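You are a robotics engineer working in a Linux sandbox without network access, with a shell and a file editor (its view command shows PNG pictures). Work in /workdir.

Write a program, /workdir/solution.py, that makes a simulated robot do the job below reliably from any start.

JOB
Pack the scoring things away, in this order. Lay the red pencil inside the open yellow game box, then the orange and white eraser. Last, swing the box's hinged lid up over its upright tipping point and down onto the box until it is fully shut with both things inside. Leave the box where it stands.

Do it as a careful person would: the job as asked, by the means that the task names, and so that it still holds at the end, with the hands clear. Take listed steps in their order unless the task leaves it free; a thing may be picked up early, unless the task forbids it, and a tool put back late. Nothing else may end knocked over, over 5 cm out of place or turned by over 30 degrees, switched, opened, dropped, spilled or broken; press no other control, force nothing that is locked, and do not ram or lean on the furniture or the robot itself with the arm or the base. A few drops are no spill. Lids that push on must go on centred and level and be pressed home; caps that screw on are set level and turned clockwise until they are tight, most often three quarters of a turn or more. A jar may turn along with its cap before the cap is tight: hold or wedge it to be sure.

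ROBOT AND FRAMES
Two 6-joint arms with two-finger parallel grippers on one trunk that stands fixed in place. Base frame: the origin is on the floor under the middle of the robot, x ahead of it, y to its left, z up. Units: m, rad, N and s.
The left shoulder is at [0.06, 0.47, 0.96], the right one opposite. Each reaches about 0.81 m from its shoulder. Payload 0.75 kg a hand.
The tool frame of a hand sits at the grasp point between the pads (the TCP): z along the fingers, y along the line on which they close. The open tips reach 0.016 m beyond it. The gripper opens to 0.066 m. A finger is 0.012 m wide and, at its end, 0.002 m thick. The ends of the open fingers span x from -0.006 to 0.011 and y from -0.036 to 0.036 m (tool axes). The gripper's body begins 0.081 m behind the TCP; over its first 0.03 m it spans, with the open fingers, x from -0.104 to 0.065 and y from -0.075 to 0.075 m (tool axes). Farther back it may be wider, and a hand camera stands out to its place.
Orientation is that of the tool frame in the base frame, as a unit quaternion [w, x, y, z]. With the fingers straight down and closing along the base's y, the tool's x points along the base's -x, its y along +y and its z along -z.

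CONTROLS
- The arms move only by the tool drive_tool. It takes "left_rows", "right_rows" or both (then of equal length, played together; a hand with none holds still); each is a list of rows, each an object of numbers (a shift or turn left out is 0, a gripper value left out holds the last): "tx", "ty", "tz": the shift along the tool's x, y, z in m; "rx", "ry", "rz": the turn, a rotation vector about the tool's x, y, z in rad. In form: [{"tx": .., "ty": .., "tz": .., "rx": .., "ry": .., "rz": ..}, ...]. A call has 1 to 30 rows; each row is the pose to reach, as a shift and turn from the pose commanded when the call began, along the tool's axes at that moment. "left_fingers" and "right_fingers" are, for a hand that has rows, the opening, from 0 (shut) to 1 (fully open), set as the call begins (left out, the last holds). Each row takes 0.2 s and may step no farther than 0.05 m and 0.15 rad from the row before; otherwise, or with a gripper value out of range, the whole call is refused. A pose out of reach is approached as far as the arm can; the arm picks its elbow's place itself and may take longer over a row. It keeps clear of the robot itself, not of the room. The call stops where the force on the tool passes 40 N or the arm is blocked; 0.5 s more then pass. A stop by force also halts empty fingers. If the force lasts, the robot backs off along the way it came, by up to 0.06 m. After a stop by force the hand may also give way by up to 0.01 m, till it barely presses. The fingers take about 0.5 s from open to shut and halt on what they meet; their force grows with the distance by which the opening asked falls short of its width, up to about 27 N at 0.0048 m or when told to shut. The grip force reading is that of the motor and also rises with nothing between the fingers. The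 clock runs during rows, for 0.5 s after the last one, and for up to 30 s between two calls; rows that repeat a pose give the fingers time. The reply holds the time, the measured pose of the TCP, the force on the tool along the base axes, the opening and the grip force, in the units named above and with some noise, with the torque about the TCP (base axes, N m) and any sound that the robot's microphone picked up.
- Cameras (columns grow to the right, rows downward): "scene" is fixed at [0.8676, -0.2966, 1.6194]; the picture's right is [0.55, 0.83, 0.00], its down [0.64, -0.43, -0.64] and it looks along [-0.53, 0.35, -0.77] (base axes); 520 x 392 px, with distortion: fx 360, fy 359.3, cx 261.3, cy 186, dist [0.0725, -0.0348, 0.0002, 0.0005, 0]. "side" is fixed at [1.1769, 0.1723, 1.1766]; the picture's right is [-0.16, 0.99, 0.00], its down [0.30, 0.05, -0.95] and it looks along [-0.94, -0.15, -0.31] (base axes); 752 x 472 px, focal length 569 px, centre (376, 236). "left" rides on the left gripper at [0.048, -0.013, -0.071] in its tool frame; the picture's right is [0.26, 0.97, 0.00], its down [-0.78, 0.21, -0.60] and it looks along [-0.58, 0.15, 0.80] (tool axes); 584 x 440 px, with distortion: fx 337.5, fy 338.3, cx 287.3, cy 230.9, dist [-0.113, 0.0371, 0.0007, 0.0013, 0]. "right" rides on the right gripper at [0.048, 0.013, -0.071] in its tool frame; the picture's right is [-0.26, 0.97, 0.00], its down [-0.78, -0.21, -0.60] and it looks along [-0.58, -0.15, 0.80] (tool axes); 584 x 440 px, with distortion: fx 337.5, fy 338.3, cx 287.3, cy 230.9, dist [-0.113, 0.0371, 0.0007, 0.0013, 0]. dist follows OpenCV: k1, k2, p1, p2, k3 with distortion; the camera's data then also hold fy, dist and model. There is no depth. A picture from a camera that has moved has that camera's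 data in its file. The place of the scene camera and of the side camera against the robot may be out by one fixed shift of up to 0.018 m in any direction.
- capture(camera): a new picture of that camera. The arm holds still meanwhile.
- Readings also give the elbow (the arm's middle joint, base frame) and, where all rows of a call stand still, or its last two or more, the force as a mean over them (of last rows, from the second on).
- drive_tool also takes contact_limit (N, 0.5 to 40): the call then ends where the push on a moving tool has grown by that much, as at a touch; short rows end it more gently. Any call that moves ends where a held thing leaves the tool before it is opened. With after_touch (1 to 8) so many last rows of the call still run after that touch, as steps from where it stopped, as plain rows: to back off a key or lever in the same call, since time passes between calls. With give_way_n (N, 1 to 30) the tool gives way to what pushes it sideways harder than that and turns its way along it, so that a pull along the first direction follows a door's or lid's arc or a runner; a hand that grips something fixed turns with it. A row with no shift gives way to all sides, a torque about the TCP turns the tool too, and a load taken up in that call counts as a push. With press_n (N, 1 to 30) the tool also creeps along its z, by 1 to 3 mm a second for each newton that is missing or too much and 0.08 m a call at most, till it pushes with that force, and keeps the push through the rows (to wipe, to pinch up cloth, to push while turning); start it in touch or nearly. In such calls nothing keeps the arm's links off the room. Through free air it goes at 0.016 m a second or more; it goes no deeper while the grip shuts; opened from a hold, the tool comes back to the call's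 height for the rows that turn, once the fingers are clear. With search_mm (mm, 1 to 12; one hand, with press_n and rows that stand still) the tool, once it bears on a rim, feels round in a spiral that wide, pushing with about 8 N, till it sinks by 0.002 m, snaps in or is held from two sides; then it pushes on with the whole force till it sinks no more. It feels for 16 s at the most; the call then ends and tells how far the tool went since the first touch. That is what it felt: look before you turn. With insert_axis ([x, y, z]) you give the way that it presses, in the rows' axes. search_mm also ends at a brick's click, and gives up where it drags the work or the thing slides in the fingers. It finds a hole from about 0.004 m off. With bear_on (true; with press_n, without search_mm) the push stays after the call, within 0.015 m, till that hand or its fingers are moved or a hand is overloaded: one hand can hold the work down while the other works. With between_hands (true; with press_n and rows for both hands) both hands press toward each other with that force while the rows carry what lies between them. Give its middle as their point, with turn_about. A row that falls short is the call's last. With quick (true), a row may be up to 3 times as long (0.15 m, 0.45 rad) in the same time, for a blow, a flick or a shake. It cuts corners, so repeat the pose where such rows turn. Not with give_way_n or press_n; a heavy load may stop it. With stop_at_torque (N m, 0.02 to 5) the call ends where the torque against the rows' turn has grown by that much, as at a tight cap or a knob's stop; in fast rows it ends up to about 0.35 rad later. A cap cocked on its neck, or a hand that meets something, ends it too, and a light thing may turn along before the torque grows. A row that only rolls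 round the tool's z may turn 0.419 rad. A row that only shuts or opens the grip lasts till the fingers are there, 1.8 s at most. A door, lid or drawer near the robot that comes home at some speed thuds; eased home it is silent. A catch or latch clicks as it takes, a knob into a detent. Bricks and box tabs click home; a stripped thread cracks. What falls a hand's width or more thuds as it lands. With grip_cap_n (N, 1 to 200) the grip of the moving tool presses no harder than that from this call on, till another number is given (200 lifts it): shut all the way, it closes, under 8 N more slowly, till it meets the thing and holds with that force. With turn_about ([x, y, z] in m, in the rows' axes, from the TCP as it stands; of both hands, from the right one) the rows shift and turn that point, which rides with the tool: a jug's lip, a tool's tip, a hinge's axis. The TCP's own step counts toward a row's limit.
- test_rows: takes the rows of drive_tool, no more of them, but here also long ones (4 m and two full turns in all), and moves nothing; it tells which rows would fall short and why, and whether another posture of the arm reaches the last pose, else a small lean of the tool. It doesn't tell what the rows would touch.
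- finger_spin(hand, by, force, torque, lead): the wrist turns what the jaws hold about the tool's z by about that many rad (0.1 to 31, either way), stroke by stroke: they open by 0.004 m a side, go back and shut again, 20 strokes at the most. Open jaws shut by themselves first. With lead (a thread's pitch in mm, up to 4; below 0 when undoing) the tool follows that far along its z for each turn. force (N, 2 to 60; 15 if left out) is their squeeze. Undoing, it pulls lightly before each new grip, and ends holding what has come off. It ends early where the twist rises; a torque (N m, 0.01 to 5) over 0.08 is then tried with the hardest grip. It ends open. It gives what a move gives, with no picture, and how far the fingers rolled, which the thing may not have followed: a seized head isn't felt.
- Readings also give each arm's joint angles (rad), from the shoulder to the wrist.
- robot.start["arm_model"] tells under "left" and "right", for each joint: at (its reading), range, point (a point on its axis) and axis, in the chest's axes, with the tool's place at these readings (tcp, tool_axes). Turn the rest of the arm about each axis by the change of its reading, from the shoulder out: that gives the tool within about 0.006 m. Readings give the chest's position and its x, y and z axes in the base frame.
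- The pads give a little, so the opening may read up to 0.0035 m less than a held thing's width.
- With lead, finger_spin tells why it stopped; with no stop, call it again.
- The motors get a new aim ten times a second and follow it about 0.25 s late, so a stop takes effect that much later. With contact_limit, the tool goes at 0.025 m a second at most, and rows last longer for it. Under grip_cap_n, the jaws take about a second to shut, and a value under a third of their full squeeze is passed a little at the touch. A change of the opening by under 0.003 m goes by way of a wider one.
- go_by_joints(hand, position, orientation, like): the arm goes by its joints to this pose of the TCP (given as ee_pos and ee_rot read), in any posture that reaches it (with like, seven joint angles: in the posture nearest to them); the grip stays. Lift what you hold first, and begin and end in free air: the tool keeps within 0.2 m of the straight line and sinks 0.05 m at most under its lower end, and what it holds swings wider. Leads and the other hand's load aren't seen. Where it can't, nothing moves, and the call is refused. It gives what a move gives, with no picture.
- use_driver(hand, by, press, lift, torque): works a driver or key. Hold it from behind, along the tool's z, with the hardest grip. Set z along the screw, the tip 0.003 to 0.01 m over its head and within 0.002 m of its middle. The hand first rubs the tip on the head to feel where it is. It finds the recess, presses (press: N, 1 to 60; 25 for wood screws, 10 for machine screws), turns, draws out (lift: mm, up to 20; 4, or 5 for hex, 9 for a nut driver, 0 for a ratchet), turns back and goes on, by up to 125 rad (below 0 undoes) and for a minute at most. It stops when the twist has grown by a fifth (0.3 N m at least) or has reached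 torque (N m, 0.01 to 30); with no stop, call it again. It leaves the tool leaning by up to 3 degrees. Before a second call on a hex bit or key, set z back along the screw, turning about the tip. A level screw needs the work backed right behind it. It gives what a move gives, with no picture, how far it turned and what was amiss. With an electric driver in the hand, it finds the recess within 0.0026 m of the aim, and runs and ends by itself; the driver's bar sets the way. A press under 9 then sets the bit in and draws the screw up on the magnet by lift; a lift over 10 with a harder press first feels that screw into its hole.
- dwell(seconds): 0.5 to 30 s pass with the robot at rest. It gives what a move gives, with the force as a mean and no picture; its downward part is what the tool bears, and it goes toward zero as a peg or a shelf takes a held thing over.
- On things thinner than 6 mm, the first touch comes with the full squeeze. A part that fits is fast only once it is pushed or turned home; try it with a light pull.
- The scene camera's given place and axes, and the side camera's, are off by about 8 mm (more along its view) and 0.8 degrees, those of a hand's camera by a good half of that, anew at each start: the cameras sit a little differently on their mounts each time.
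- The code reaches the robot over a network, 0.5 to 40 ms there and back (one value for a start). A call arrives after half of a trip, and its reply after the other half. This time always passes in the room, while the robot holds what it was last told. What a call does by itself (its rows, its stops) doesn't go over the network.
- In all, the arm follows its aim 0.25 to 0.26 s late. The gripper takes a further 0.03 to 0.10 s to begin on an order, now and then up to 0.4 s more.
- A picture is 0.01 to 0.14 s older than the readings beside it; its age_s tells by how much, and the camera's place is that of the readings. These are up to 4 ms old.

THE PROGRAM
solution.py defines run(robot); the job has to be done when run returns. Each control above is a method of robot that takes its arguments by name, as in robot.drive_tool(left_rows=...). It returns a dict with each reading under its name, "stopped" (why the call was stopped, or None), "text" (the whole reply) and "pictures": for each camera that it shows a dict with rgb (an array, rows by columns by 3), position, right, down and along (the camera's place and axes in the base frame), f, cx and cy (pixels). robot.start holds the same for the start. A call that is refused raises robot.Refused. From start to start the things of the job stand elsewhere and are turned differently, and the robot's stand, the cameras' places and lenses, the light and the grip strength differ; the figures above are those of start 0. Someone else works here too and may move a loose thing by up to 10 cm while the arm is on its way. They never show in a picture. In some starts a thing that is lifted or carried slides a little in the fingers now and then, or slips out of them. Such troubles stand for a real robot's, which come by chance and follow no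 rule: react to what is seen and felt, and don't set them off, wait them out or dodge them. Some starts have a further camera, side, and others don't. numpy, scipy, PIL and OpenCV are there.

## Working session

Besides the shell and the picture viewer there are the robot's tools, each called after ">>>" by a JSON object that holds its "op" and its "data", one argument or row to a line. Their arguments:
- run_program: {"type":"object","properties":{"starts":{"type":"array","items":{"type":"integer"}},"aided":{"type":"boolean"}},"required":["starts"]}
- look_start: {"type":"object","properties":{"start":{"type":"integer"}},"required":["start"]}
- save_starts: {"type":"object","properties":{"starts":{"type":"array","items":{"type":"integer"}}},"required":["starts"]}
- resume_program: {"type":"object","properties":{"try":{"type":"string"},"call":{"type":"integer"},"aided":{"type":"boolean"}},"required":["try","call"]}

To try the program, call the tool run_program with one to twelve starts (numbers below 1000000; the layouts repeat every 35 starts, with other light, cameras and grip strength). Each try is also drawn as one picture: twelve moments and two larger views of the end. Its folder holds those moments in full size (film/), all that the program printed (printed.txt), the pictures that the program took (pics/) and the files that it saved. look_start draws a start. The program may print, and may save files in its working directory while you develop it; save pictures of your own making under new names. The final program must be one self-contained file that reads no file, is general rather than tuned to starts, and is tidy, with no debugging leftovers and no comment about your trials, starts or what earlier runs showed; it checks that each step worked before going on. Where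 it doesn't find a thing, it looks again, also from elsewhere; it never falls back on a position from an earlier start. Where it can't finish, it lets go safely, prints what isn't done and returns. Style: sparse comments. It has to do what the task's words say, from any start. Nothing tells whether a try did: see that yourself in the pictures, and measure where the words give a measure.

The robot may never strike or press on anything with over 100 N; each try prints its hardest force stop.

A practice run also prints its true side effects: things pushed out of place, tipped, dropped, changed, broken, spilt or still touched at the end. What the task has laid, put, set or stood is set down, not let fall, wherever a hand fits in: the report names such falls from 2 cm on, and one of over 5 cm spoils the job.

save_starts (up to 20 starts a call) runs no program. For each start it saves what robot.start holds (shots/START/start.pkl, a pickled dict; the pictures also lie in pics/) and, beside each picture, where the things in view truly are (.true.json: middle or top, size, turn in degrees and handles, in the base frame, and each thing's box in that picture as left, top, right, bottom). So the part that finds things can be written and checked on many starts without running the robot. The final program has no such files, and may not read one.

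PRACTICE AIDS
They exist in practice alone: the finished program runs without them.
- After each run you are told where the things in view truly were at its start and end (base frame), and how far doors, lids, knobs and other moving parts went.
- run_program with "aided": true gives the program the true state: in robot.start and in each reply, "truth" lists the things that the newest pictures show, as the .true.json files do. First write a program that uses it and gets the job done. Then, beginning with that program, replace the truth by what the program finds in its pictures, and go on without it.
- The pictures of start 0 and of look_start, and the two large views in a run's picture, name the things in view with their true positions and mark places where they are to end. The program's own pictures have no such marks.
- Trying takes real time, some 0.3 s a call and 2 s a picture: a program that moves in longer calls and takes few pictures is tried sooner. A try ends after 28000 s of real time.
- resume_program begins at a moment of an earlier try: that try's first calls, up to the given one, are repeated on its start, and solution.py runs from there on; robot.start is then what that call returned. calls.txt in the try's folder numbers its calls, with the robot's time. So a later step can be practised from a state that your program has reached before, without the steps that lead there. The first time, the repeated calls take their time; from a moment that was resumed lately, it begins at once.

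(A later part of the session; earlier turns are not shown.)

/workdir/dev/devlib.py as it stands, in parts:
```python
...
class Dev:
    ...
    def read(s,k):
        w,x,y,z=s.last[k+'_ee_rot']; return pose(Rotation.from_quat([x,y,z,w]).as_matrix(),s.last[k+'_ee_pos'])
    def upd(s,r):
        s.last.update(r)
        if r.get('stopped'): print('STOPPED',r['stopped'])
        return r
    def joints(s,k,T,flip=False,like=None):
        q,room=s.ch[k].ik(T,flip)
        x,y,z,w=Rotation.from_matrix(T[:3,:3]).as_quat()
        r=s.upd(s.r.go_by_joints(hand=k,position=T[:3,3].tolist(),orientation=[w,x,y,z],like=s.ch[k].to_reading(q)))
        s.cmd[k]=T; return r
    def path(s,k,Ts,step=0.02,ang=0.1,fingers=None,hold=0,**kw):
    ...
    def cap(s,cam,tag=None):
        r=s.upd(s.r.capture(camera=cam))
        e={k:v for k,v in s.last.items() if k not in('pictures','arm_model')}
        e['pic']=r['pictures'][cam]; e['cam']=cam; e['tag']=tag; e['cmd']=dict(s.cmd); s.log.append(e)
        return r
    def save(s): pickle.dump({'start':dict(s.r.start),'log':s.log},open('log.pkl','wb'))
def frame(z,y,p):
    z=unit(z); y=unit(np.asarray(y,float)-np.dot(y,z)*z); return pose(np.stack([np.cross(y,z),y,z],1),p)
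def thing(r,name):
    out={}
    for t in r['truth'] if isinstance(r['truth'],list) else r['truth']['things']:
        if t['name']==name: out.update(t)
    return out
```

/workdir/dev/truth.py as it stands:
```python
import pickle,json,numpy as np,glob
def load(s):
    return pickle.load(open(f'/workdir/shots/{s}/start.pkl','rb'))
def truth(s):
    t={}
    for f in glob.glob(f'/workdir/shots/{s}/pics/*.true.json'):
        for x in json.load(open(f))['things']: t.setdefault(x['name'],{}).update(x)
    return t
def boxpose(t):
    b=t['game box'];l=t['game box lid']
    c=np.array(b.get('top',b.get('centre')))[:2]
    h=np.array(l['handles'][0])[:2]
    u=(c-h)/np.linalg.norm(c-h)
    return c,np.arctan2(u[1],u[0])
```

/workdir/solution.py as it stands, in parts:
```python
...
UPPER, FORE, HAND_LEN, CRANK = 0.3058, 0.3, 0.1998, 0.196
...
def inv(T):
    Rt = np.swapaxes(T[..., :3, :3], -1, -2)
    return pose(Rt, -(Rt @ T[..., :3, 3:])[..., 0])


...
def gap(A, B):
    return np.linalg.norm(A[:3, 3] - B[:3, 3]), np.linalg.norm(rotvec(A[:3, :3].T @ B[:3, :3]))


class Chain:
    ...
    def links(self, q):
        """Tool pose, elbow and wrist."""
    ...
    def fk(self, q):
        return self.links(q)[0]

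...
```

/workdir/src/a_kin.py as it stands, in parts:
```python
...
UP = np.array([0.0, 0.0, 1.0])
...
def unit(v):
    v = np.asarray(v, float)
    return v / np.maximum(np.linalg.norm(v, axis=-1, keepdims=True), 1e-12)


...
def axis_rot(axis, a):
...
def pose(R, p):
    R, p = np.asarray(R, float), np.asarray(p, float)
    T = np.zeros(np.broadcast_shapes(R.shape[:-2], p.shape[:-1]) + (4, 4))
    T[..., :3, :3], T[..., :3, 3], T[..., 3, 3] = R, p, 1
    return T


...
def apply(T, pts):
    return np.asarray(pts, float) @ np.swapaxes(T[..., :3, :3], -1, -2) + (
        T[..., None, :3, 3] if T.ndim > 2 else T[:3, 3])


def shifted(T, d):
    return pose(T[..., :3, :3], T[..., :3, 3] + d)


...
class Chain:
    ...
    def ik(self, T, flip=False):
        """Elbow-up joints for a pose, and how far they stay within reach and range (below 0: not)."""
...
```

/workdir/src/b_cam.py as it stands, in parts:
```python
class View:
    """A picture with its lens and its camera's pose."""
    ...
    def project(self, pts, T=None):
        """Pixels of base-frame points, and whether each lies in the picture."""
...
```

View /workdir/dev/z.png

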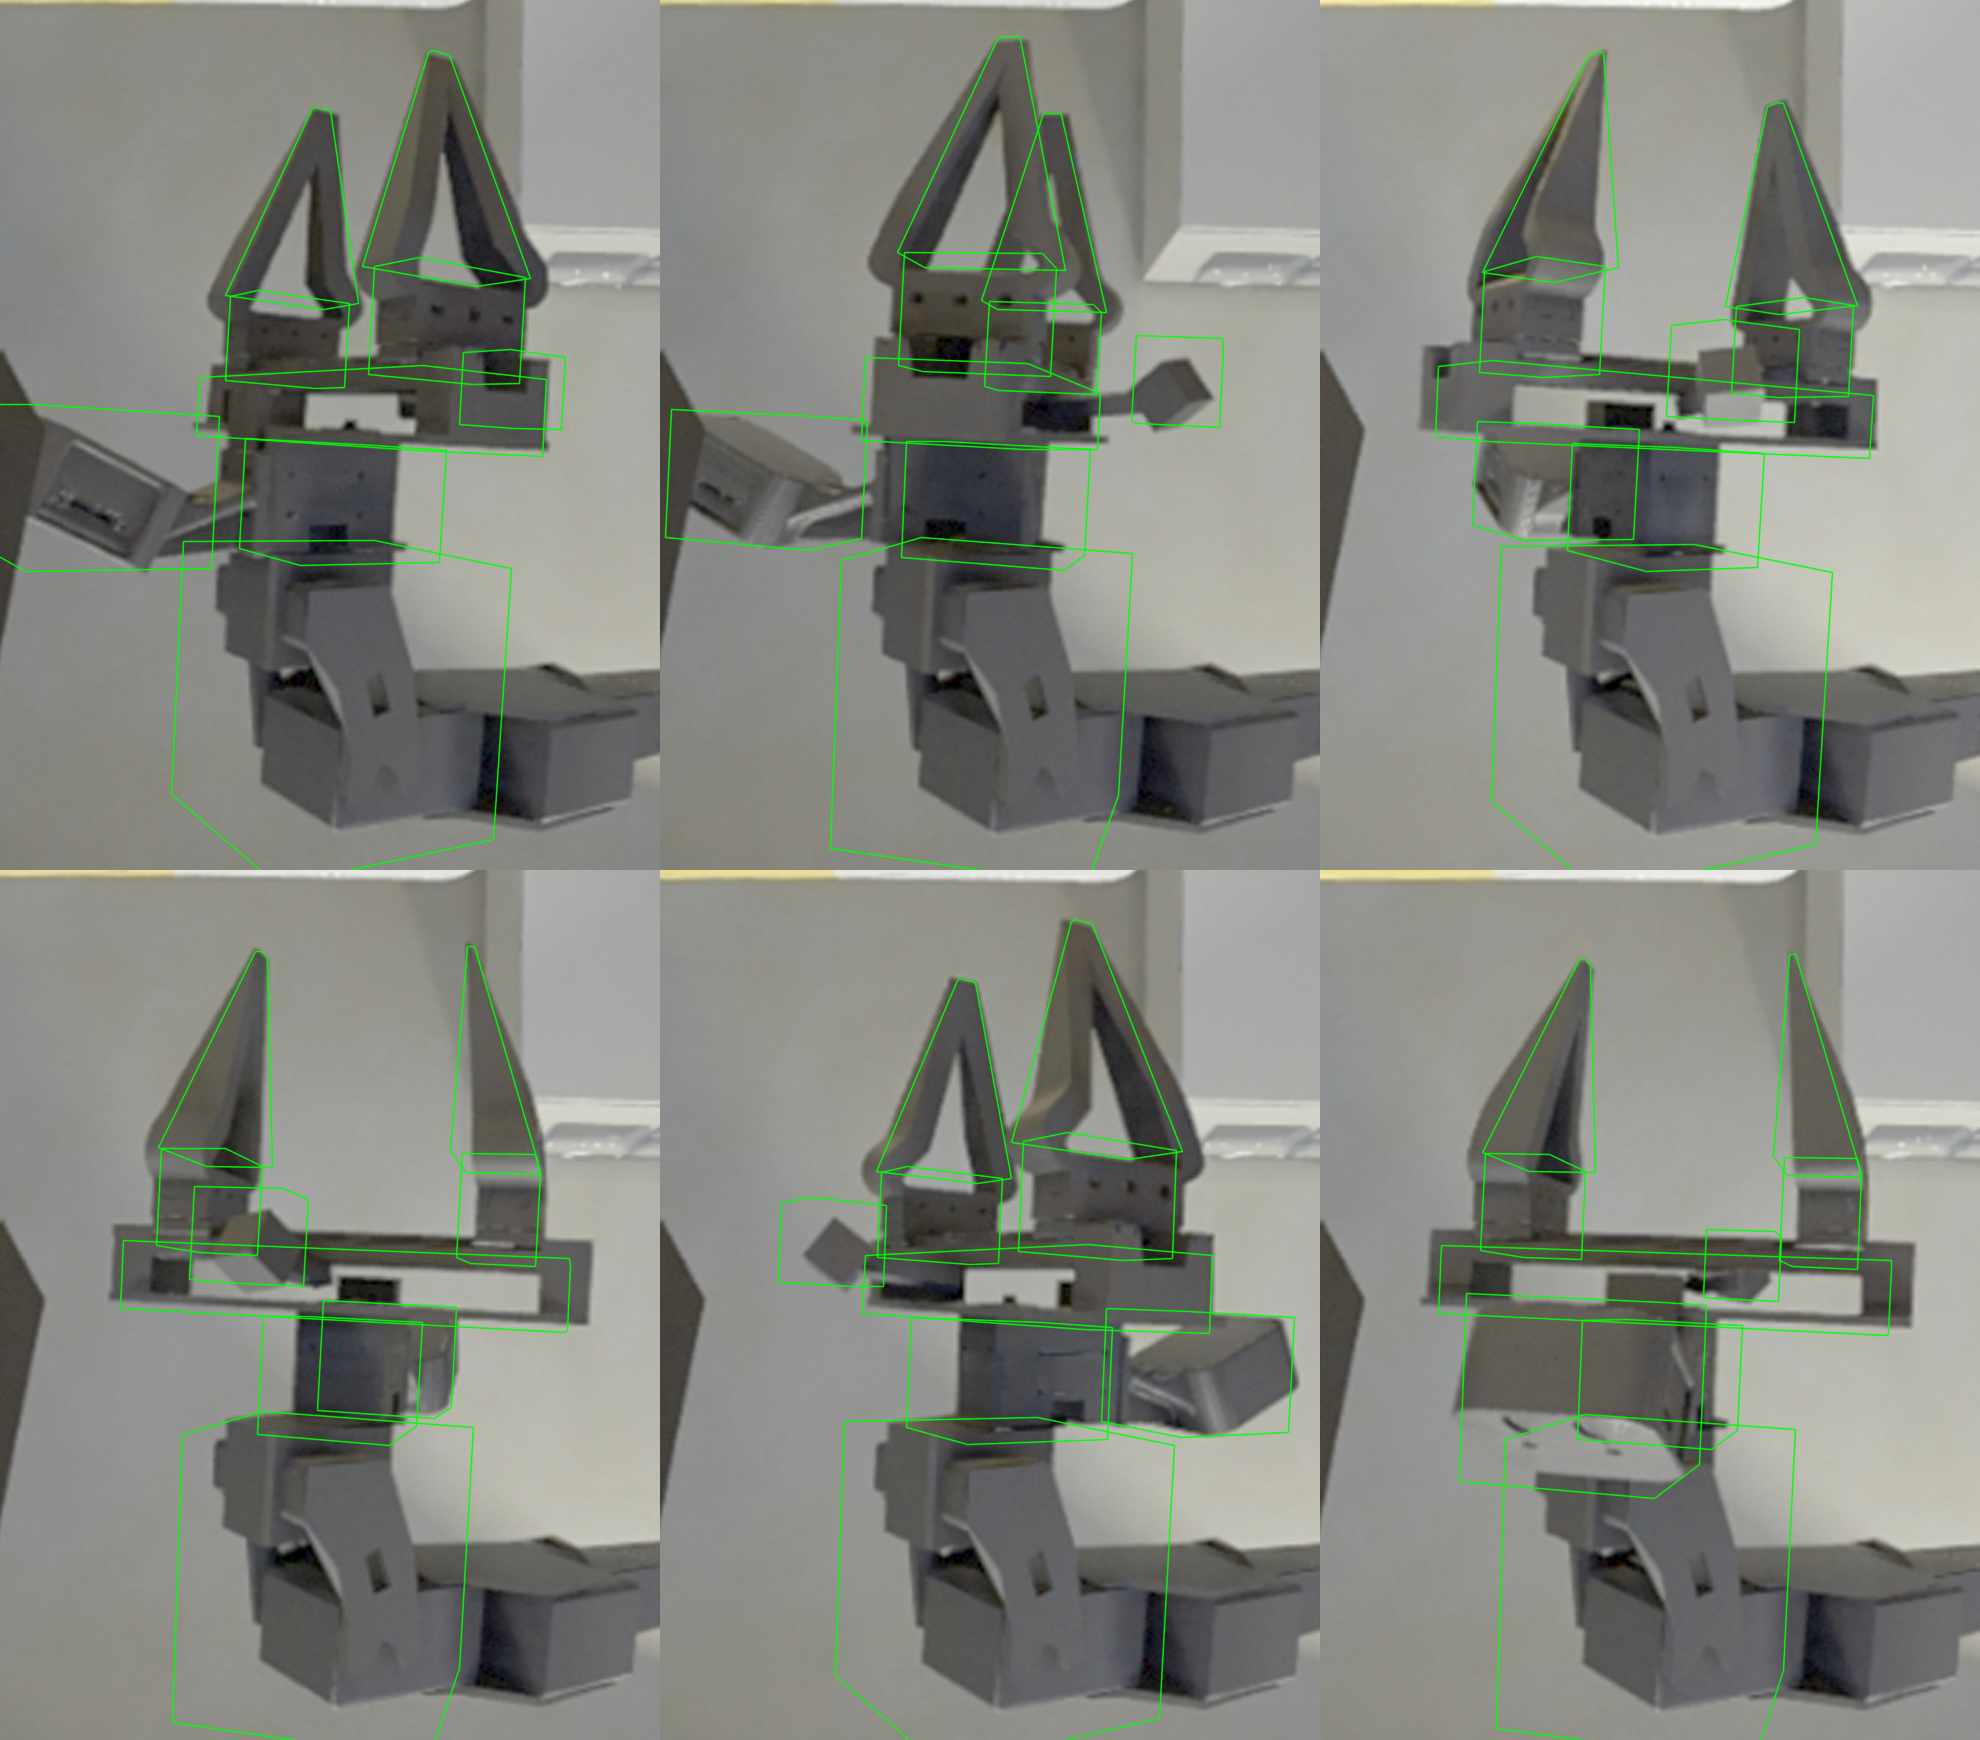

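```bash
cd /workdir; cat >> dev/devlib.py <<'E'
def boxframe(r):
    l=thing(r,'game box lid'); b=thing(r,'game box'); c=np.array(b.get('top',b.get('centre')))[:2]; h=np.array(l['handles'][0])[:2]
    u=unit(np.r_[c-h,0]); return pose(np.stack([u,np.cross(UP,u),UP],1),np.r_[c-0.14*u[:2],0.74])
E
cat > dev/e2.py <<'E'
def run(robot):
    D=Dev(robot); B=boxframe(robot.start)
    def fork(th,r=0.2,out=0.0,tilt=30):
        th=np.radians(th); e=np.array([np.cos(th),0,np.sin(th)]); t=np.radians(tilt)
        d=np.array([0,np.cos(t),-np.sin(t)]); y=-np.cross(e,d)
        return B@frame(d,y,[0,-0.1,0.037]+r*e+d*(0.01-out))
    for th in (150,120,90,60,30,5): print(th,*D.ch['right'].ik(fork(th)))
    def st(tag):
        r=D.cap('side',tag); b=thing(r,'game box')
        print(tag,'lid',thing(r,'game box lid').get('now'),b.get('top',b.get('centre')),b.get('yaw'),'err',(D.read('right')[:3,3]-D.cmd['right'][:3,3]).round(4),D.last['right_ft_force'],D.last['time_s'])
    D.joints('right',shifted(fork(150,out=0.07),[0,0,0.05]))
    D.path('right',[fork(150,out=0.07)]); D.cap('right','pre')
    D.path('right',[fork(150)],step=0.01); D.cap('right','in'); st('in')
    now=150
    for th in (130,110,100,90,80,70,50,30):
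        D.path('right',[D.cmd['right']],fingers=0.25,hold=3)
        r=D.path('right',[fork(a) for a in np.arange(now,th-1,-2.5)]); now=th
        st(f'{th} narrow')
        r=D.path('right',[D.cmd['right']],fingers=1,hold=8); st(f'{th} wide')
        print([l for l in r['text'].split('\n') if 'sound' in l or 'hear' in l])
    D.path('right',[fork(30,tilt=40)])
    D.path('right',[shifted(fork(a,tilt=40),[0,0,0.03]) for a in np.arange(30,3,-2.5)]); st('low'); D.cap('right','low')
    r=D.path('right',[D.cmd['right']@pose(np.eye(3),[0,0,-0.06])],step=0.004); print(r['text']); st('out'); D.cap('right','out')
    D.upd(robot.dwell(seconds=3)); st('end'); D.cap('scene')
    D.save()
E
cat src/a_kin.py dev/devlib.py dev/e2.py > solution.py
```

```text
(no output)
```

>>> {"op": "run_program", "data": {
  "starts": [0],
  "aided": true
}}

```text
start 0: the program ran to its end; ended at 72 s after 56 calls; force stops 0; side effects: none; picture: runs/004_start0/film.png
truly, at the start (base frame, m): pencil middle [0.521, -0.299, 0.744], turned -90.0 degrees; game box top [0.475, -0.082, 0.743], turned 87.0 degrees; eraser middle [0.543, 0.094, 0.746], turned -127.0 degrees; game box lid middle [0.209, -0.066, 0.85], turned to 150.0 degrees (shut 0.0, open 150.0)
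truly, at the end (base frame, m): pencil middle [0.521, -0.299, 0.744], turned -90.0 degrees; game box top [0.479, -0.074, 0.743], turned 85.0 degrees; eraser middle [0.543, 0.094, 0.746], turned -127.0 degrees; game box lid middle [0.485, -0.074, 0.777], turned to -0.0 degrees (shut 0.0, open 150.0); game box middle [0.479, -0.074, 0.758], turned 85.0 degrees; yellow-backed silver whale card middle [0.403, -0.596, 0.746]; yellow-backed golden moth card middle [0.401, -0.597, 0.744]; yellow-backed speckled hen card middle [0.402, -0.6, 0.744]; yellow-backed starfish card middle [0.407, -0.603, 0.742]; yellow-backed turtle card middle [0.396, -0.601, 0.741]; game board middle [0.621, -0.651, 0.741]
truly, parts that move: game box lid turns from 0 (shut) to 150 (open) degrees: 150 at the start, -0 to 150 on the way, -0 at the end
6
[]
110 narrow lid 115.1 [0.48, -0.076, 0.743] 86.0 err [-0.0036 -0.0052 -0.0041] [-10.2, -4.1, -1.4] 16.5
110 wide lid 122.3 [0.48, -0.075, 0.743] 86.0 err [-0.0034 -0.0052 -0.004 ] [0.0, 0.5, -1.0] 20.1
[]
100 narrow lid 104.6 [0.481, -0.075, 0.743] 86.0 err [-0.0043 -0.0058 -0.0038] [-12.1, -4.2, -0.4] 23.2
100 wide lid 104.6 [0.481, -0.075, 0.743] 86.0 err [-0.0041 -0.0057 -0.0038] [-0.8, 0.0, -1.3] 26.8
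[]
90 narrow lid 93.8 [0.481, -0.075, 0.743] 86.0 err [-0.0036 -0.0043 -0.0039] [-12.7, -3.5, -0.6] 29.8
90 wide lid 93.8 [0.481, -0.075, 0.743] 86.0 err [-0.0037 -0.0041 -0.004 ] [0.8, -1.2, 0.2] 32.8
[]
80 narrow lid 83.0 [0.481, -0.075, 0.743] 86.0 err [-0.004  -0.0041 -0.0047] [-12.9, -2.8, -0.5] 35.9
80 wide lid 82.9 [0.481, -0.075, 0.743] 86.0 err [-0.0039 -0.0039 -0.0045] [-3.8, -0.4, 1.2] 39.5
[]
70 narrow lid 68.9 [0.481, -0.075, 0.743] 86.0 err [-0.003  -0.0036 -0.0036] [-13.7, -3.5, 0.5] 42.7
70 wide lid 60.3 [0.481, -0.075, 0.743] 86.0 err [-0.0025 -0.0037 -0.0035] [-2.3, 0.3, 0.3] 46.1
[]
50 narrow lid 45.6 [0.479, -0.073, 0.743] 85.0 err [-0.0037 -0.0031 -0.0043] [-7.8, -1.2, 3.1] 50.4
50 wide lid -0.0 [0.479, -0.074, 0.743] 85.0 err [-0.0035 -0.0033 -0.0043] [-1.2, 0.7, 0.0] 53.5
['heard: click']
30 narrow lid -0.0 [0.479, -0.074, 0.743] 85.0 err [-0.0039 -0.0034 -0.006 ] [-16.2, -3.0, 4.1] 57.4
30 wide lid -0.0 [0.479, -0.074, 0.743] 85.0 err [-0.0036 -0.0034 -0.006 ] [-5.6, -0.7, -0.1] 60.8
[]
low lid -0.0 [0.479, -0.074, 0.743] 85.0 err [-0.008  -0.0029 -0.0051] [-15.3, -4.8, 5.1] 64.7
time_s: 68.3
left_ee_pos: [0.3003, 0.4701, 1.1576]
left_ee_rot: [-0.004, 0.001, 1.0, 0.001]
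left_ft_force: [0.0, 0.4, 0.9]
left_torque: [-0.02, 0.01, -0.01]
left_opening: 0.0659
left_grasp_force: 0.0
left_joint angles: [0.002, -0.337, 0.0, 1.587, -0.002, 1.901, -0.002]
left_elbow: [0.0177, 0.4712, 1.2635]
right_ee_pos: [0.5214, -0.227, 0.8365]
right_ee_rot: [-0.416, 0.91, -0.002, 0.011]
right_ft_force: [16.5, 3.9, -8.3]
right_torque: [-0.16, -0.29, -0.33]
right_opening: 0.0659
right_grasp_force: 0.1
right_joint angles: [0.199, 0.675, 0.0, 1.58, 1.073, 0.993, 2.669]
right_elbow: [0.2912, -0.4258, 1.1544]
right joints allow a turn about the tool's z of: [0.349, -5.585]
chest position: [0.0001, 0.0, 0.9602]
chest axes: [[1.0, 0.0, 0.0], [0.0, 1.0, 0.0], [0.0, 0.0, 1.0]]
out lid -0.0 [0.479, -0.074, 0.743] 85.0 err [-0.0044 -0.0034 -0.0201] [16.5, 3.9, -8.3] 68.3
end lid -0.0 [0.479, -0.074, 0.743] 85.0 err [-0.0052 -0.0037 -0.02  ] [12.4, 4.8, -7.1] 71.8
```

```bash
cd /workdir; head -16 runs/004_start0/printed.txt; python3 - <<'E'
import pickle,cv2,numpy as np
L=pickle.load(open('/workdir/runs/004_start0/log.pkl','rb'))['log']
L=[e for e in L if e['tag'] in('pre','in','130 narrow','100 wide','70 wide','50 narrow','50 wide','low',None)]
ims=[]
for e in L:
    im=(255*(e['pic']['rgb'][:,:,::-1]/255.)**0.7).astype(np.uint8)
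    if e['cam']=='side': im=im[60:440,0:505]
    im=cv2.resize(im,(440,330)); cv2.putText(im,str(e['tag']),(5,20),0,0.6,(0,255,0),2); ims.append(im)
while len(ims)%4: ims.append(ims[0]*0)
cv2.imwrite('/workdir/dev/z.png',np.vstack([np.hstack(ims[i:i+4]) for i in range(0,len(ims),4)]))
E
```

```text
150 [ 1.02758125  0.04723486  2.77785012  2.52985119  0.77575997 -0.89925308] 0.32883987500517886
120 [ 0.71559001 -0.16948485  2.56736192  1.74353809  0.67835076  0.29104031] 0.5393280821862811
90 [ 0.47265787 -0.00575038  2.25630908  1.42140766  0.85461548  1.09305147] 0.8503809220960208
60 [0.33879298 0.29538105 1.93870322 1.34085702 0.96060745 1.6764853 ] 0.9263489517362493
30 [0.2754018  0.62184523 1.66713085 1.34390506 0.9957978  2.11786043] 0.5998847674952896
5 [0.25729579 0.8717305  1.51397626 1.39495554 0.98922639 2.38957453] 0.3499994961633748
in lid 150.0 [0.475, -0.082, 0.743] 87.0 err [-0.0015 -0.0072  0.0009] [-3.7, -10.4, 9.1] 6.0
130 narrow lid 136.7 [0.475, -0.08, 0.743] 87.0 err [-0.0049 -0.0068 -0.0091] [-1.4, -1.3, -11.5] 9.9
130 wide lid 143.3 [0.475, -0.08, 0.743] 87.0 err [-0.003  -0.0072 -0.008 ] [-0.7, 1.4, -6.2] 12.6
[]
110 narrow lid 115.1 [0.48, -0.076, 0.743] 86.0 err [-0.0036 -0.0052 -0.0041] [-10.2, -4.1, -1.4] 16.5
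110 wide lid 122.3 [0.48, -0.075, 0.743] 86.0 err [-0.0034 -0.0052 -0.004 ] [0.0, 0.5, -1.0] 20.1
[]
100 narrow lid 104.6 [0.481, -0.075, 0.743] 86.0 err [-0.0043 -0.0058 -0.0038] [-12.1, -4.2, -0.4] 23.2
100 wide lid 104.6 [0.481, -0.075, 0.743] 86.0 err [-0.0041 -0.0057 -0.0038] [-0.8, 0.0, -1.3] 26.8
[]
```

View /workdir/dev/z.png

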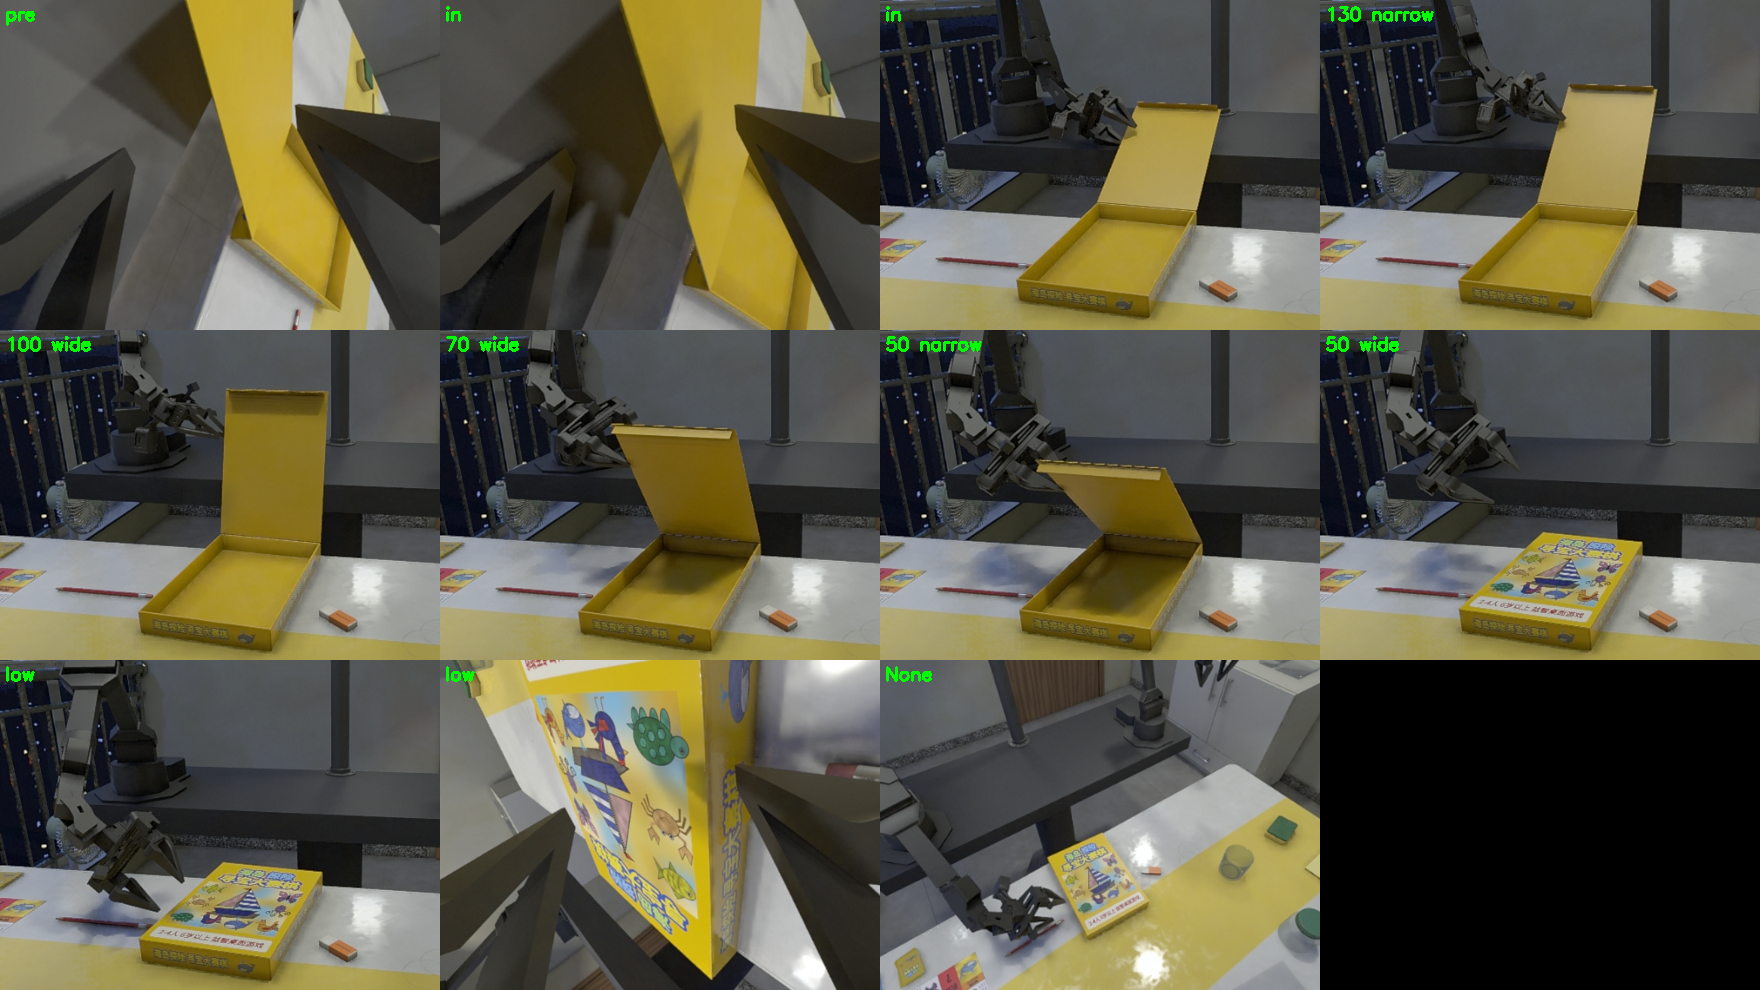

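```bash
cd /workdir; cat > dev/common.py <<'E'
import pickle,itertools,sys,glob,json,time
sys.path.insert(0,'/workdir/dev')
from truth import *
from scipy.optimize import least_squares
for _f in sorted(glob.glob('/workdir/src/*.py')): exec(compile(open(_f).read(),_f,'exec'))
def rd(e,k):
    w,x,y,z=e[k+'_ee_rot']; return pose(Rotation.from_quat([x,y,z,w]).as_matrix(),e[k+'_ee_pos'])
def bgr(rgb,g=0.7,S=1):
    im=(255*(rgb[:,:,::-1]/255.)**g).astype(np.uint8)
    return np.ascontiguousarray(im) if S==1 else cv2.resize(im,None,fx=S,fy=S,interpolation=cv2.INTER_CUBIC)
def seg(im,v,a,b,col=(0,255,0),S=1,T=None):
    p,ok=v.project(np.linspace(a,b,20),T); p=(p+0.5)*S-0.5
    for i in range(19):
        if ok[i] and ok[i+1]: cv2.line(im,tuple((p[i]*16).astype(int)),tuple((p[i+1]*16).astype(int)),col,1,cv2.LINE_AA,4)
def cuboid(im,v,lo,hi,M=np.eye(4),**k):
    P=apply(M,np.array(list(itertools.product(*zip(lo,hi)))))
    for i in range(8):
        for b in(1,2,4):
            if not i&b: seg(im,v,P[i],P[i|b],**k)
def sheet(ims,n,path='/workdir/dev/z.png',size=None):
    size=size or ims[0].shape[1::-1]
    ims=[cv2.resize(i,size,interpolation=cv2.INTER_AREA) for i in ims]
    while len(ims)%n: ims.append(ims[0]*0)
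    cv2.imwrite(path,np.vstack([np.hstack(ims[i:i+n]) for i in range(0,len(ims),n)]))
def trueB(t):
    c,a=boxpose(t); R=axis_rot(2,a); return pose(R,np.r_[c,0.74]-0.14*R[:,0])
E
cat > dev/t1.py <<'E'
exec(open('/workdir/dev/common.py').read())
ims=[]
for s,c in((25,'scene'),(7,'scene'),(8,'scene'),(0,'side'),(18,'scene'),(13,'side')):
    v=View(load(s)['pictures'][c]); im=bgr(v.rgb,0.45)
    cuboid(im,v,[-0.2,-0.62,0.783],[0.17,0.62,0.833]); cuboid(im,v,[-0.12,-0.02,0.833],[-0.08,0.02,1.5])
    ims.append(im)
sheet(ims,3,size=(600,440))
E
python3 dev/t1.py
```

```text
(no output)
```

View /workdir/dev/z.png

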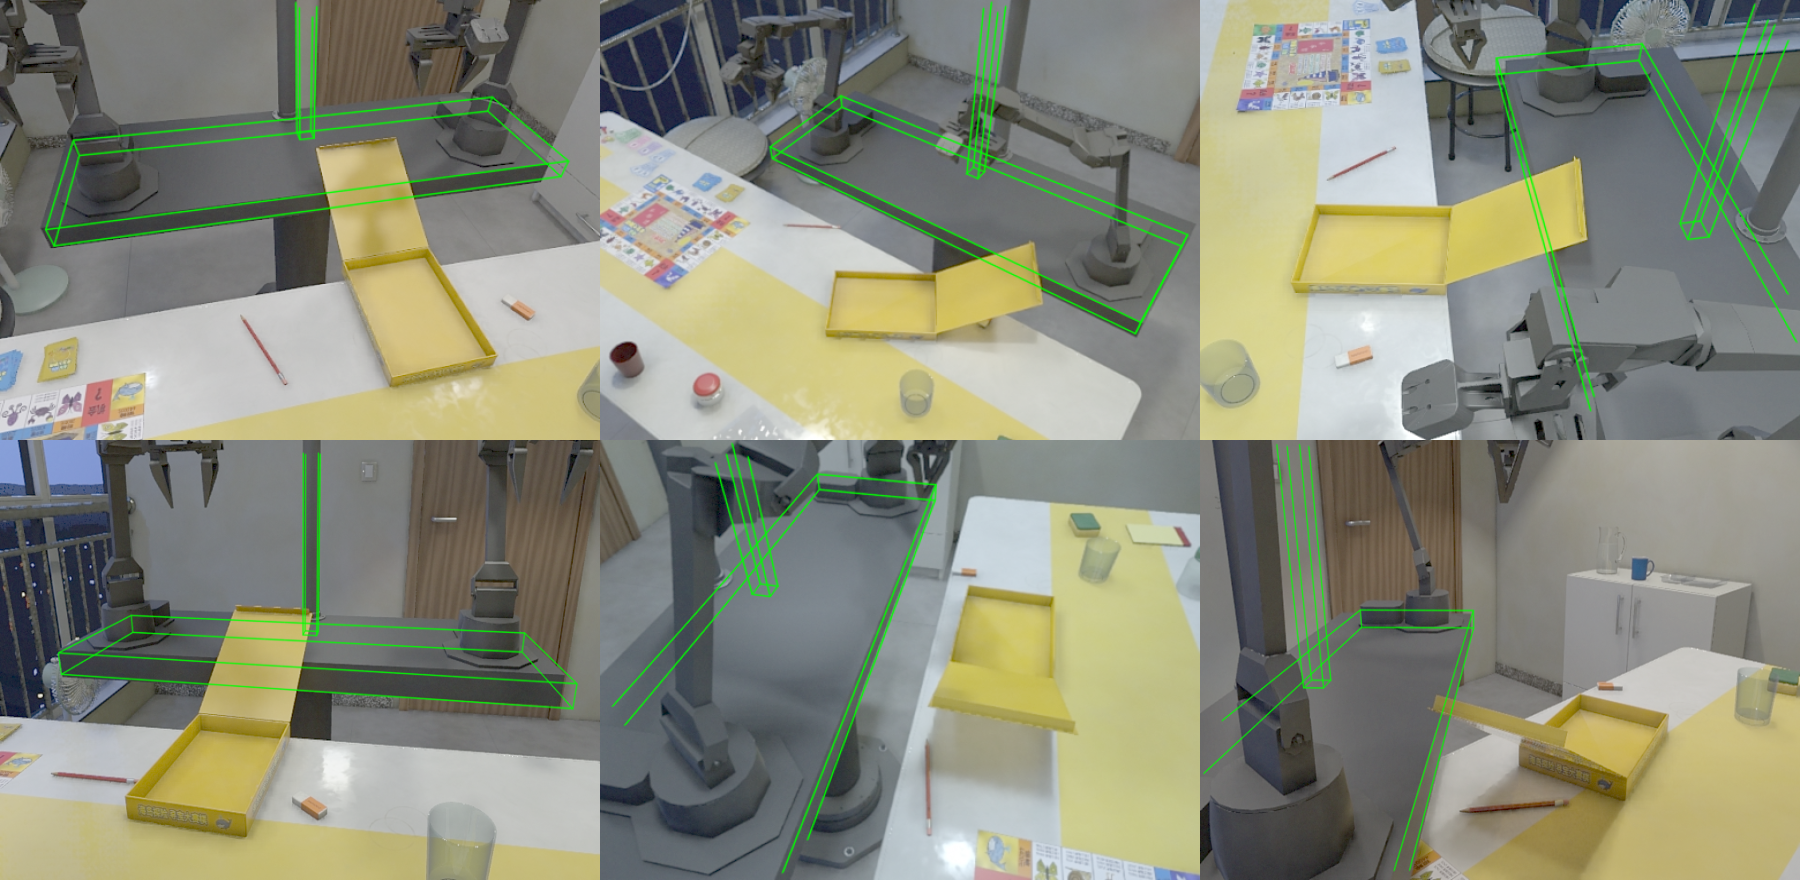

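```bash
cd /workdir; cat > src/c_model.py <<'E'


TABLE = 0.74
BOX_L, BOX_W, BOX_H, WALL = 0.28, 0.2, 0.036, 0.003
HINGE_Z, LID_L, LID_T, FLAP = 0.037, 0.28, 0.002, 0.02
WIDE_OPEN = np.radians(150)
MAX_GAP, TIP_Z, PAD_X = 0.066, 0.016, 0.0022


def lid_frame(angle):
    """Lid in the box's frame: x from the hinge to the free edge, z out of its printed face."""
    return pose(axis_rot(1, -np.asarray(angle)), [0, 0, HINGE_Z])


def finger_balls(opening):
    balls = []
    for s in (1, -1):
        for t in (0.015, 0.08, 0.16, 0.25, 0.35, 0.47, 0.6, 0.75, 0.88, 1.0):
            r = 0.0012 + 0.009 * t
            for k in (1, -1):
                balls.append([PAD_X + k * (0.004 + 0.023 * t - r), s * (opening / 2 + 0.007 * t + r),
                              TIP_Z - 0.068 * t, r])
        balls += [[x, s * (opening / 2 + 0.016), -0.068, 0.012] for x in (-0.008, 0.01)]
    return np.array(balls)


def body_balls(side):
    s = -1 if side == "left" else 1
    balls = [[x, y, -0.088, 0.016] for x in (-0.011, 0.009) for y in np.linspace(-0.064, 0.064, 7)]
    balls += [[-0.08, y, -0.114, 0.029] for y in (-0.007, 0.007)]
    balls += [[0, 0, -0.118, 0.032], [-0.045, 0, -0.125, 0.02], [0.053, s * 0.014, -0.081, 0.014],
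              [0.033, s * 0.007, -0.088, 0.008], [0, 0, -0.155, 0.042], [0, 0, -HAND_LEN, 0.042]]
    return np.array(balls)


def slab(T, low, high):
    low, high = np.array(low, float), np.array(high, float)
    return T @ pose(np.eye(3), (low + high) / 2), (high - low) / 2


def slab_distance(pts, solid):
    T, half = solid
    d = np.abs((pts - T[:3, 3]) @ T[:3, :3]) - half
    out = np.maximum(d, 0)
    return np.sqrt(np.einsum("...i,...i", out, out)) + np.minimum(d.max(-1), 0)


def wall_slabs(B):
    w = BOX_W / 2
    return [slab(B, [0, -w, 0], [WALL, w, BOX_H]), slab(B, [BOX_L - WALL, -w, 0], [BOX_L, w, BOX_H]),
            slab(B, [0, -w, 0], [BOX_L, WALL - w, BOX_H]), slab(B, [0, w - WALL, 0], [BOX_L, w, BOX_H])]


def lid_slabs(B, angle):
    T, w = B @ lid_frame(angle), BOX_W / 2
    return [slab(T, [0, -w, -LID_T / 2], [LID_L, w, LID_T / 2]),
            slab(T, [LID_L - 0.007, 0.004 - w, -FLAP], [LID_L - 0.003, w - 0.004, 0])]


STAND = slab(np.eye(4), [-0.3, -0.62, 0.78], [0.17, 0.62, 0.833])
E
cat > dev/e3.py <<'E'
def run(robot):
    D=Dev(robot); B=boxframe(robot.start); rng=np.random.default_rng(int(abs(B[0,3])*1e5))
    sol=[STAND]+wall_slabs(B)+lid_slabs(B,WIDE_OPEN)
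    def clear(k,q):
        T,el,wr=D.ch[k].links(q); b=np.r_[finger_balls(0.066),body_balls(k)]
        P=np.concatenate([apply(T,b[:,:3])]+[(wr+(el-wr)*s)[:,None] for s in(.25,.5,.75)],1); r=np.r_[b[:,3],[0.035]*3]
        d=np.minimum(P[...,2]-0.84,np.hypot(P[...,0]-0.06,abs(P[...,1])-0.47)-0.1+np.maximum(P[...,2]-1.0,0))
        for s in sol: d=np.minimum(d,slab_distance(P,s))
        return (d-r).min()
    def goq(k,q):
        q0=D.ch[k].ik(D.cmd[k])[0]; n=int(np.abs(q-q0).max()/0.07)+2
        Q=q0+(q-q0)*np.linspace(0,1,n)[1:,None]
        if clear(k,Q)<0.035: return False
        D.path(k,list(D.ch[k].fk(Q)),step=0.045,ang=0.14,hold=1); return True
    home={k:D.ch[k].fk(np.array([s*0.3,-0.34,1.585,0,1.6,0])) for k,s in(('left',1),('right',-1))}
    for k in home: print(goq(k,D.ch[k].ik(home[k])[0]))
    for k in('left','right'):
        M=inv(D.read(k))@View(robot.start['pictures'][k]).T
        n=0
        for it in range(5000):
            tgt=apply(B,[rng.uniform(0,0.15),rng.uniform(-.05,.05),0.04]); az=rng.uniform(0,6.28); el=rng.uniform(0.5,1.5)
            d=-np.array([np.cos(az)*np.cos(el),np.sin(az)*np.cos(el),np.sin(el)])
            C=frame(d,rng.normal(size=3),tgt-d*rng.uniform(0.25,0.42))@pose(axis_rot(0,-0.15),[0,0,0]); T=C@inv(M)
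            q,room=D.ch[k].ik(T)
            if room<0.15 or q[4]<0.3 or abs(q[3])>1.6: continue
            if not goq(k,q): continue
            D.cap(k,'big'); n+=1
            if n%4==0:
                q2=q+rng.normal(size=6)*0.05
                if goq(k,q2): D.cap(k,'small')
            if n>=20: break
        print(k,n,goq(k,D.ch[k].ik(home[k])[0]))
        if gap(D.cmd[k],home[k])[0]>0.01: D.path(k,[shifted(D.cmd[k],[0,0,0.1])]); D.joints(k,home[k])
    D.cap('scene'); D.save()
E
cat src/*.py dev/devlib.py dev/e3.py > solution.py
```

```text
(no output)
```

>>> {"op": "run_program", "data": {
  "starts": [0,4,14,16],
  "aided": true
}}

```text
start 0: the program ran to its end; ended at 343 s after 133 calls; force stops 0; side effects: none; picture: runs/005_start0/film.png
truly, at the start (base frame, m): pencil middle [0.521, -0.299, 0.744], turned -90.0 degrees; game box top [0.475, -0.082, 0.743], turned 87.0 degrees; eraser middle [0.543, 0.094, 0.746], turned -127.0 degrees; game box lid middle [0.209, -0.066, 0.85], turned to 150.0 degrees (shut 0.0, open 150.0)
truly, at the end (base frame, m): pencil middle [0.521, -0.299, 0.744], turned -90.0 degrees; game box top [0.475, -0.082, 0.743], turned 87.0 degrees; eraser middle [0.543, 0.094, 0.746], turned -127.0 degrees; game box lid middle [0.209, -0.066, 0.85], turned to 150.0 degrees (shut 0.0, open 150.0); yellow-backed silver whale card middle [0.403, -0.596, 0.746]; yellow-backed red crane card middle [0.403, -0.598, 0.745]; yellow-backed golden moth card middle [0.401, -0.597, 0.744]; yellow-backed speckled hen card middle [0.402, -0.6, 0.744]; yellow-backed night moth card middle [0.4, -0.597, 0.743]; yellow-backed turtle card middle [0.396, -0.601, 0.741]; yellow-backed starfish card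 middle [0.407, -0.603, 0.742]; yellow-backed dark blue hen card middle [0.406, -0.604, 0.741]; blue-backed golden carp card middle [0.405, -0.702, 0.746]; blue-backed grey heron card middle [0.408, -0.694, 0.744]; blue-backed green carp card middle [0.408, -0.698, 0.745]; blue-backed green snail card middle [0.406, -0.692, 0.742]
truly, parts that move: game box lid turns from 0 (shut) to 150 (open) degrees: 150 at the start, 150 to 150 on the way, 150 at the end
True
True
left 20 True
right 20 True

start 4: the program ran to its end; ended at 291 s after 123 calls; force stops 0; side effects: none; picture: runs/005_start4/film.png
truly, at the start (base frame, m): pencil middle [0.325, -0.351, 0.744], turned -161.0 degrees; game box top [0.387, 0.068, 0.743], turned -138.0 degrees; eraser middle [0.331, 0.286, 0.746], turned -162.0 degrees; game box lid middle [0.565, -0.13, 0.85], turned to 150.0 degrees (shut 0.0, open 150.0); game box middle [0.387, 0.068, 0.758], turned -138.0 degrees
truly, at the end (base frame, m): pencil middle [0.325, -0.351, 0.744], turned -161.0 degrees; game box top [0.387, 0.068, 0.743], turned -138.0 degrees; eraser middle [0.331, 0.286, 0.746], turned -162.0 degrees; game box lid middle [0.565, -0.13, 0.85], turned to 150.0 degrees (shut 0.0, open 150.0); yellow-backed silver whale card middle [0.303, -0.596, 0.746]; blue-backed golden carp card middle [0.305, -0.702, 0.746]; blue-backed golden pheasant card middle [0.307, -0.703, 0.745]; blue-backed brown snail card middle [0.308, -0.706, 0.744]; blue-backed yellow fish card middle [0.304, -0.709, 0.742]
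truly, parts that move: game box lid turns from 0 (shut) to 150 (open) degrees: 150 at the start, 150 to 150 on the way, 150 at the end; dial turns from 0 (shut) to 355 (open) degrees: 0 at the start, 0 to 0 on the way, 0 at the end
True
True
left 20 True
right 20 True

start 14: the program ran to its end; ended at 335 s after 131 calls; force stops 0; side effects: none; picture: runs/005_start14/film.png
truly, at the start (base frame, m): pencil middle [0.452, -0.217, 0.744], turned 131.0 degrees; game box top [0.359, 0.068, 0.743], turned -177.0 degrees; eraser middle [0.457, 0.282, 0.746], turned -95.0 degrees; game box lid middle [0.374, -0.198, 0.85], turned to 150.0 degrees (shut 0.0, open 150.0); game box middle [0.359, 0.068, 0.758], turned -177.0 degrees
truly, at the end (base frame, m): pencil middle [0.452, -0.217, 0.744], turned 131.0 degrees; game box top [0.359, 0.068, 0.743], turned -177.0 degrees; eraser middle [0.457, 0.282, 0.746], turned -95.0 degrees; game box lid middle [0.374, -0.198, 0.85], turned to 150.0 degrees (shut 0.0, open 150.0); yellow-backed silver whale card middle [0.353, -0.547, 0.746]; yellow-backed golden moth card middle [0.35, -0.547, 0.744]; yellow-backed speckled hen card middle [0.351, -0.55, 0.744]; yellow-backed starfish card middle [0.356, -0.553, 0.742]; yellow-backed turtle card middle [0.345, -0.551, 0.741]; blue-backed golden carp card middle [0.354, -0.652, 0.746]; blue-backed green carp card middle [0.357, -0.648, 0.745]; blue-backed grey heron card middle [0.357, -0.644, 0.744]; blue-backed golden pheasant card middle [0.357, -0.653, 0.745]; blue-backed brown snail card middle [0.357, -0.656, 0.744]; blue-backed yellow fish card middle [0.353, -0.659, 0.742]
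truly, parts that move: game box lid turns from 0 (shut) to 150 (open) degrees: 150 at the start, 150 to 150 on the way, 150 at the end
True
True
left 20 True
right 20 True

start 16: the program ran to its end; ended at 349 s after 133 calls; force stops 0; side effects: none; picture: runs/005_start16/film.png
truly, at the start (base frame, m): pencil middle [0.426, -0.299, 0.744], turned 154.0 degrees; game box top [0.433, -0.019, 0.743], turned 20.0 degrees; eraser middle [0.428, 0.221, 0.746], turned -156.0 degrees; game box lid middle [0.344, 0.232, 0.85], turned to 150.0 degrees (shut 0.0, open 150.0); game box middle [0.433, -0.019, 0.758], turned 20.0 degrees
truly, at the end (base frame, m): pencil middle [0.426, -0.299, 0.744], turned 154.0 degrees; game box top [0.433, -0.019, 0.743], turned 20.0 degrees; eraser middle [0.428, 0.221, 0.746], turned -156.0 degrees; game box lid middle [0.344, 0.232, 0.85], turned to 150.0 degrees (shut 0.0, open 150.0); yellow-backed silver whale card middle [0.403, -0.696, 0.746]; yellow-backed golden moth card middle [0.401, -0.697, 0.744]; yellow-backed red crane card middle [0.403, -0.698, 0.745]; yellow-backed night moth card middle [0.4, -0.697, 0.743]; yellow-backed speckled hen card middle [0.402, -0.7, 0.744]; yellow-backed sand crab card middle [0.398, -0.699, 0.742]; yellow-backed turtle card middle [0.396, -0.701, 0.741]; yellow-backed purple crab card middle [0.394, -0.699, 0.74]; yellow-backed starfish card middle [0.407, -0.703, 0.742]
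truly, parts that move: game box lid turns from 0 (shut) to 150 (open) degrees: 150 at the start, 150 to 150 on the way, 150 at the end; dial turns from 0 (shut) to 355 (open) degrees: 0 at the start, 0 to 0 on the way, 0 at the end
True
True
left 20 True
right 20 True
```

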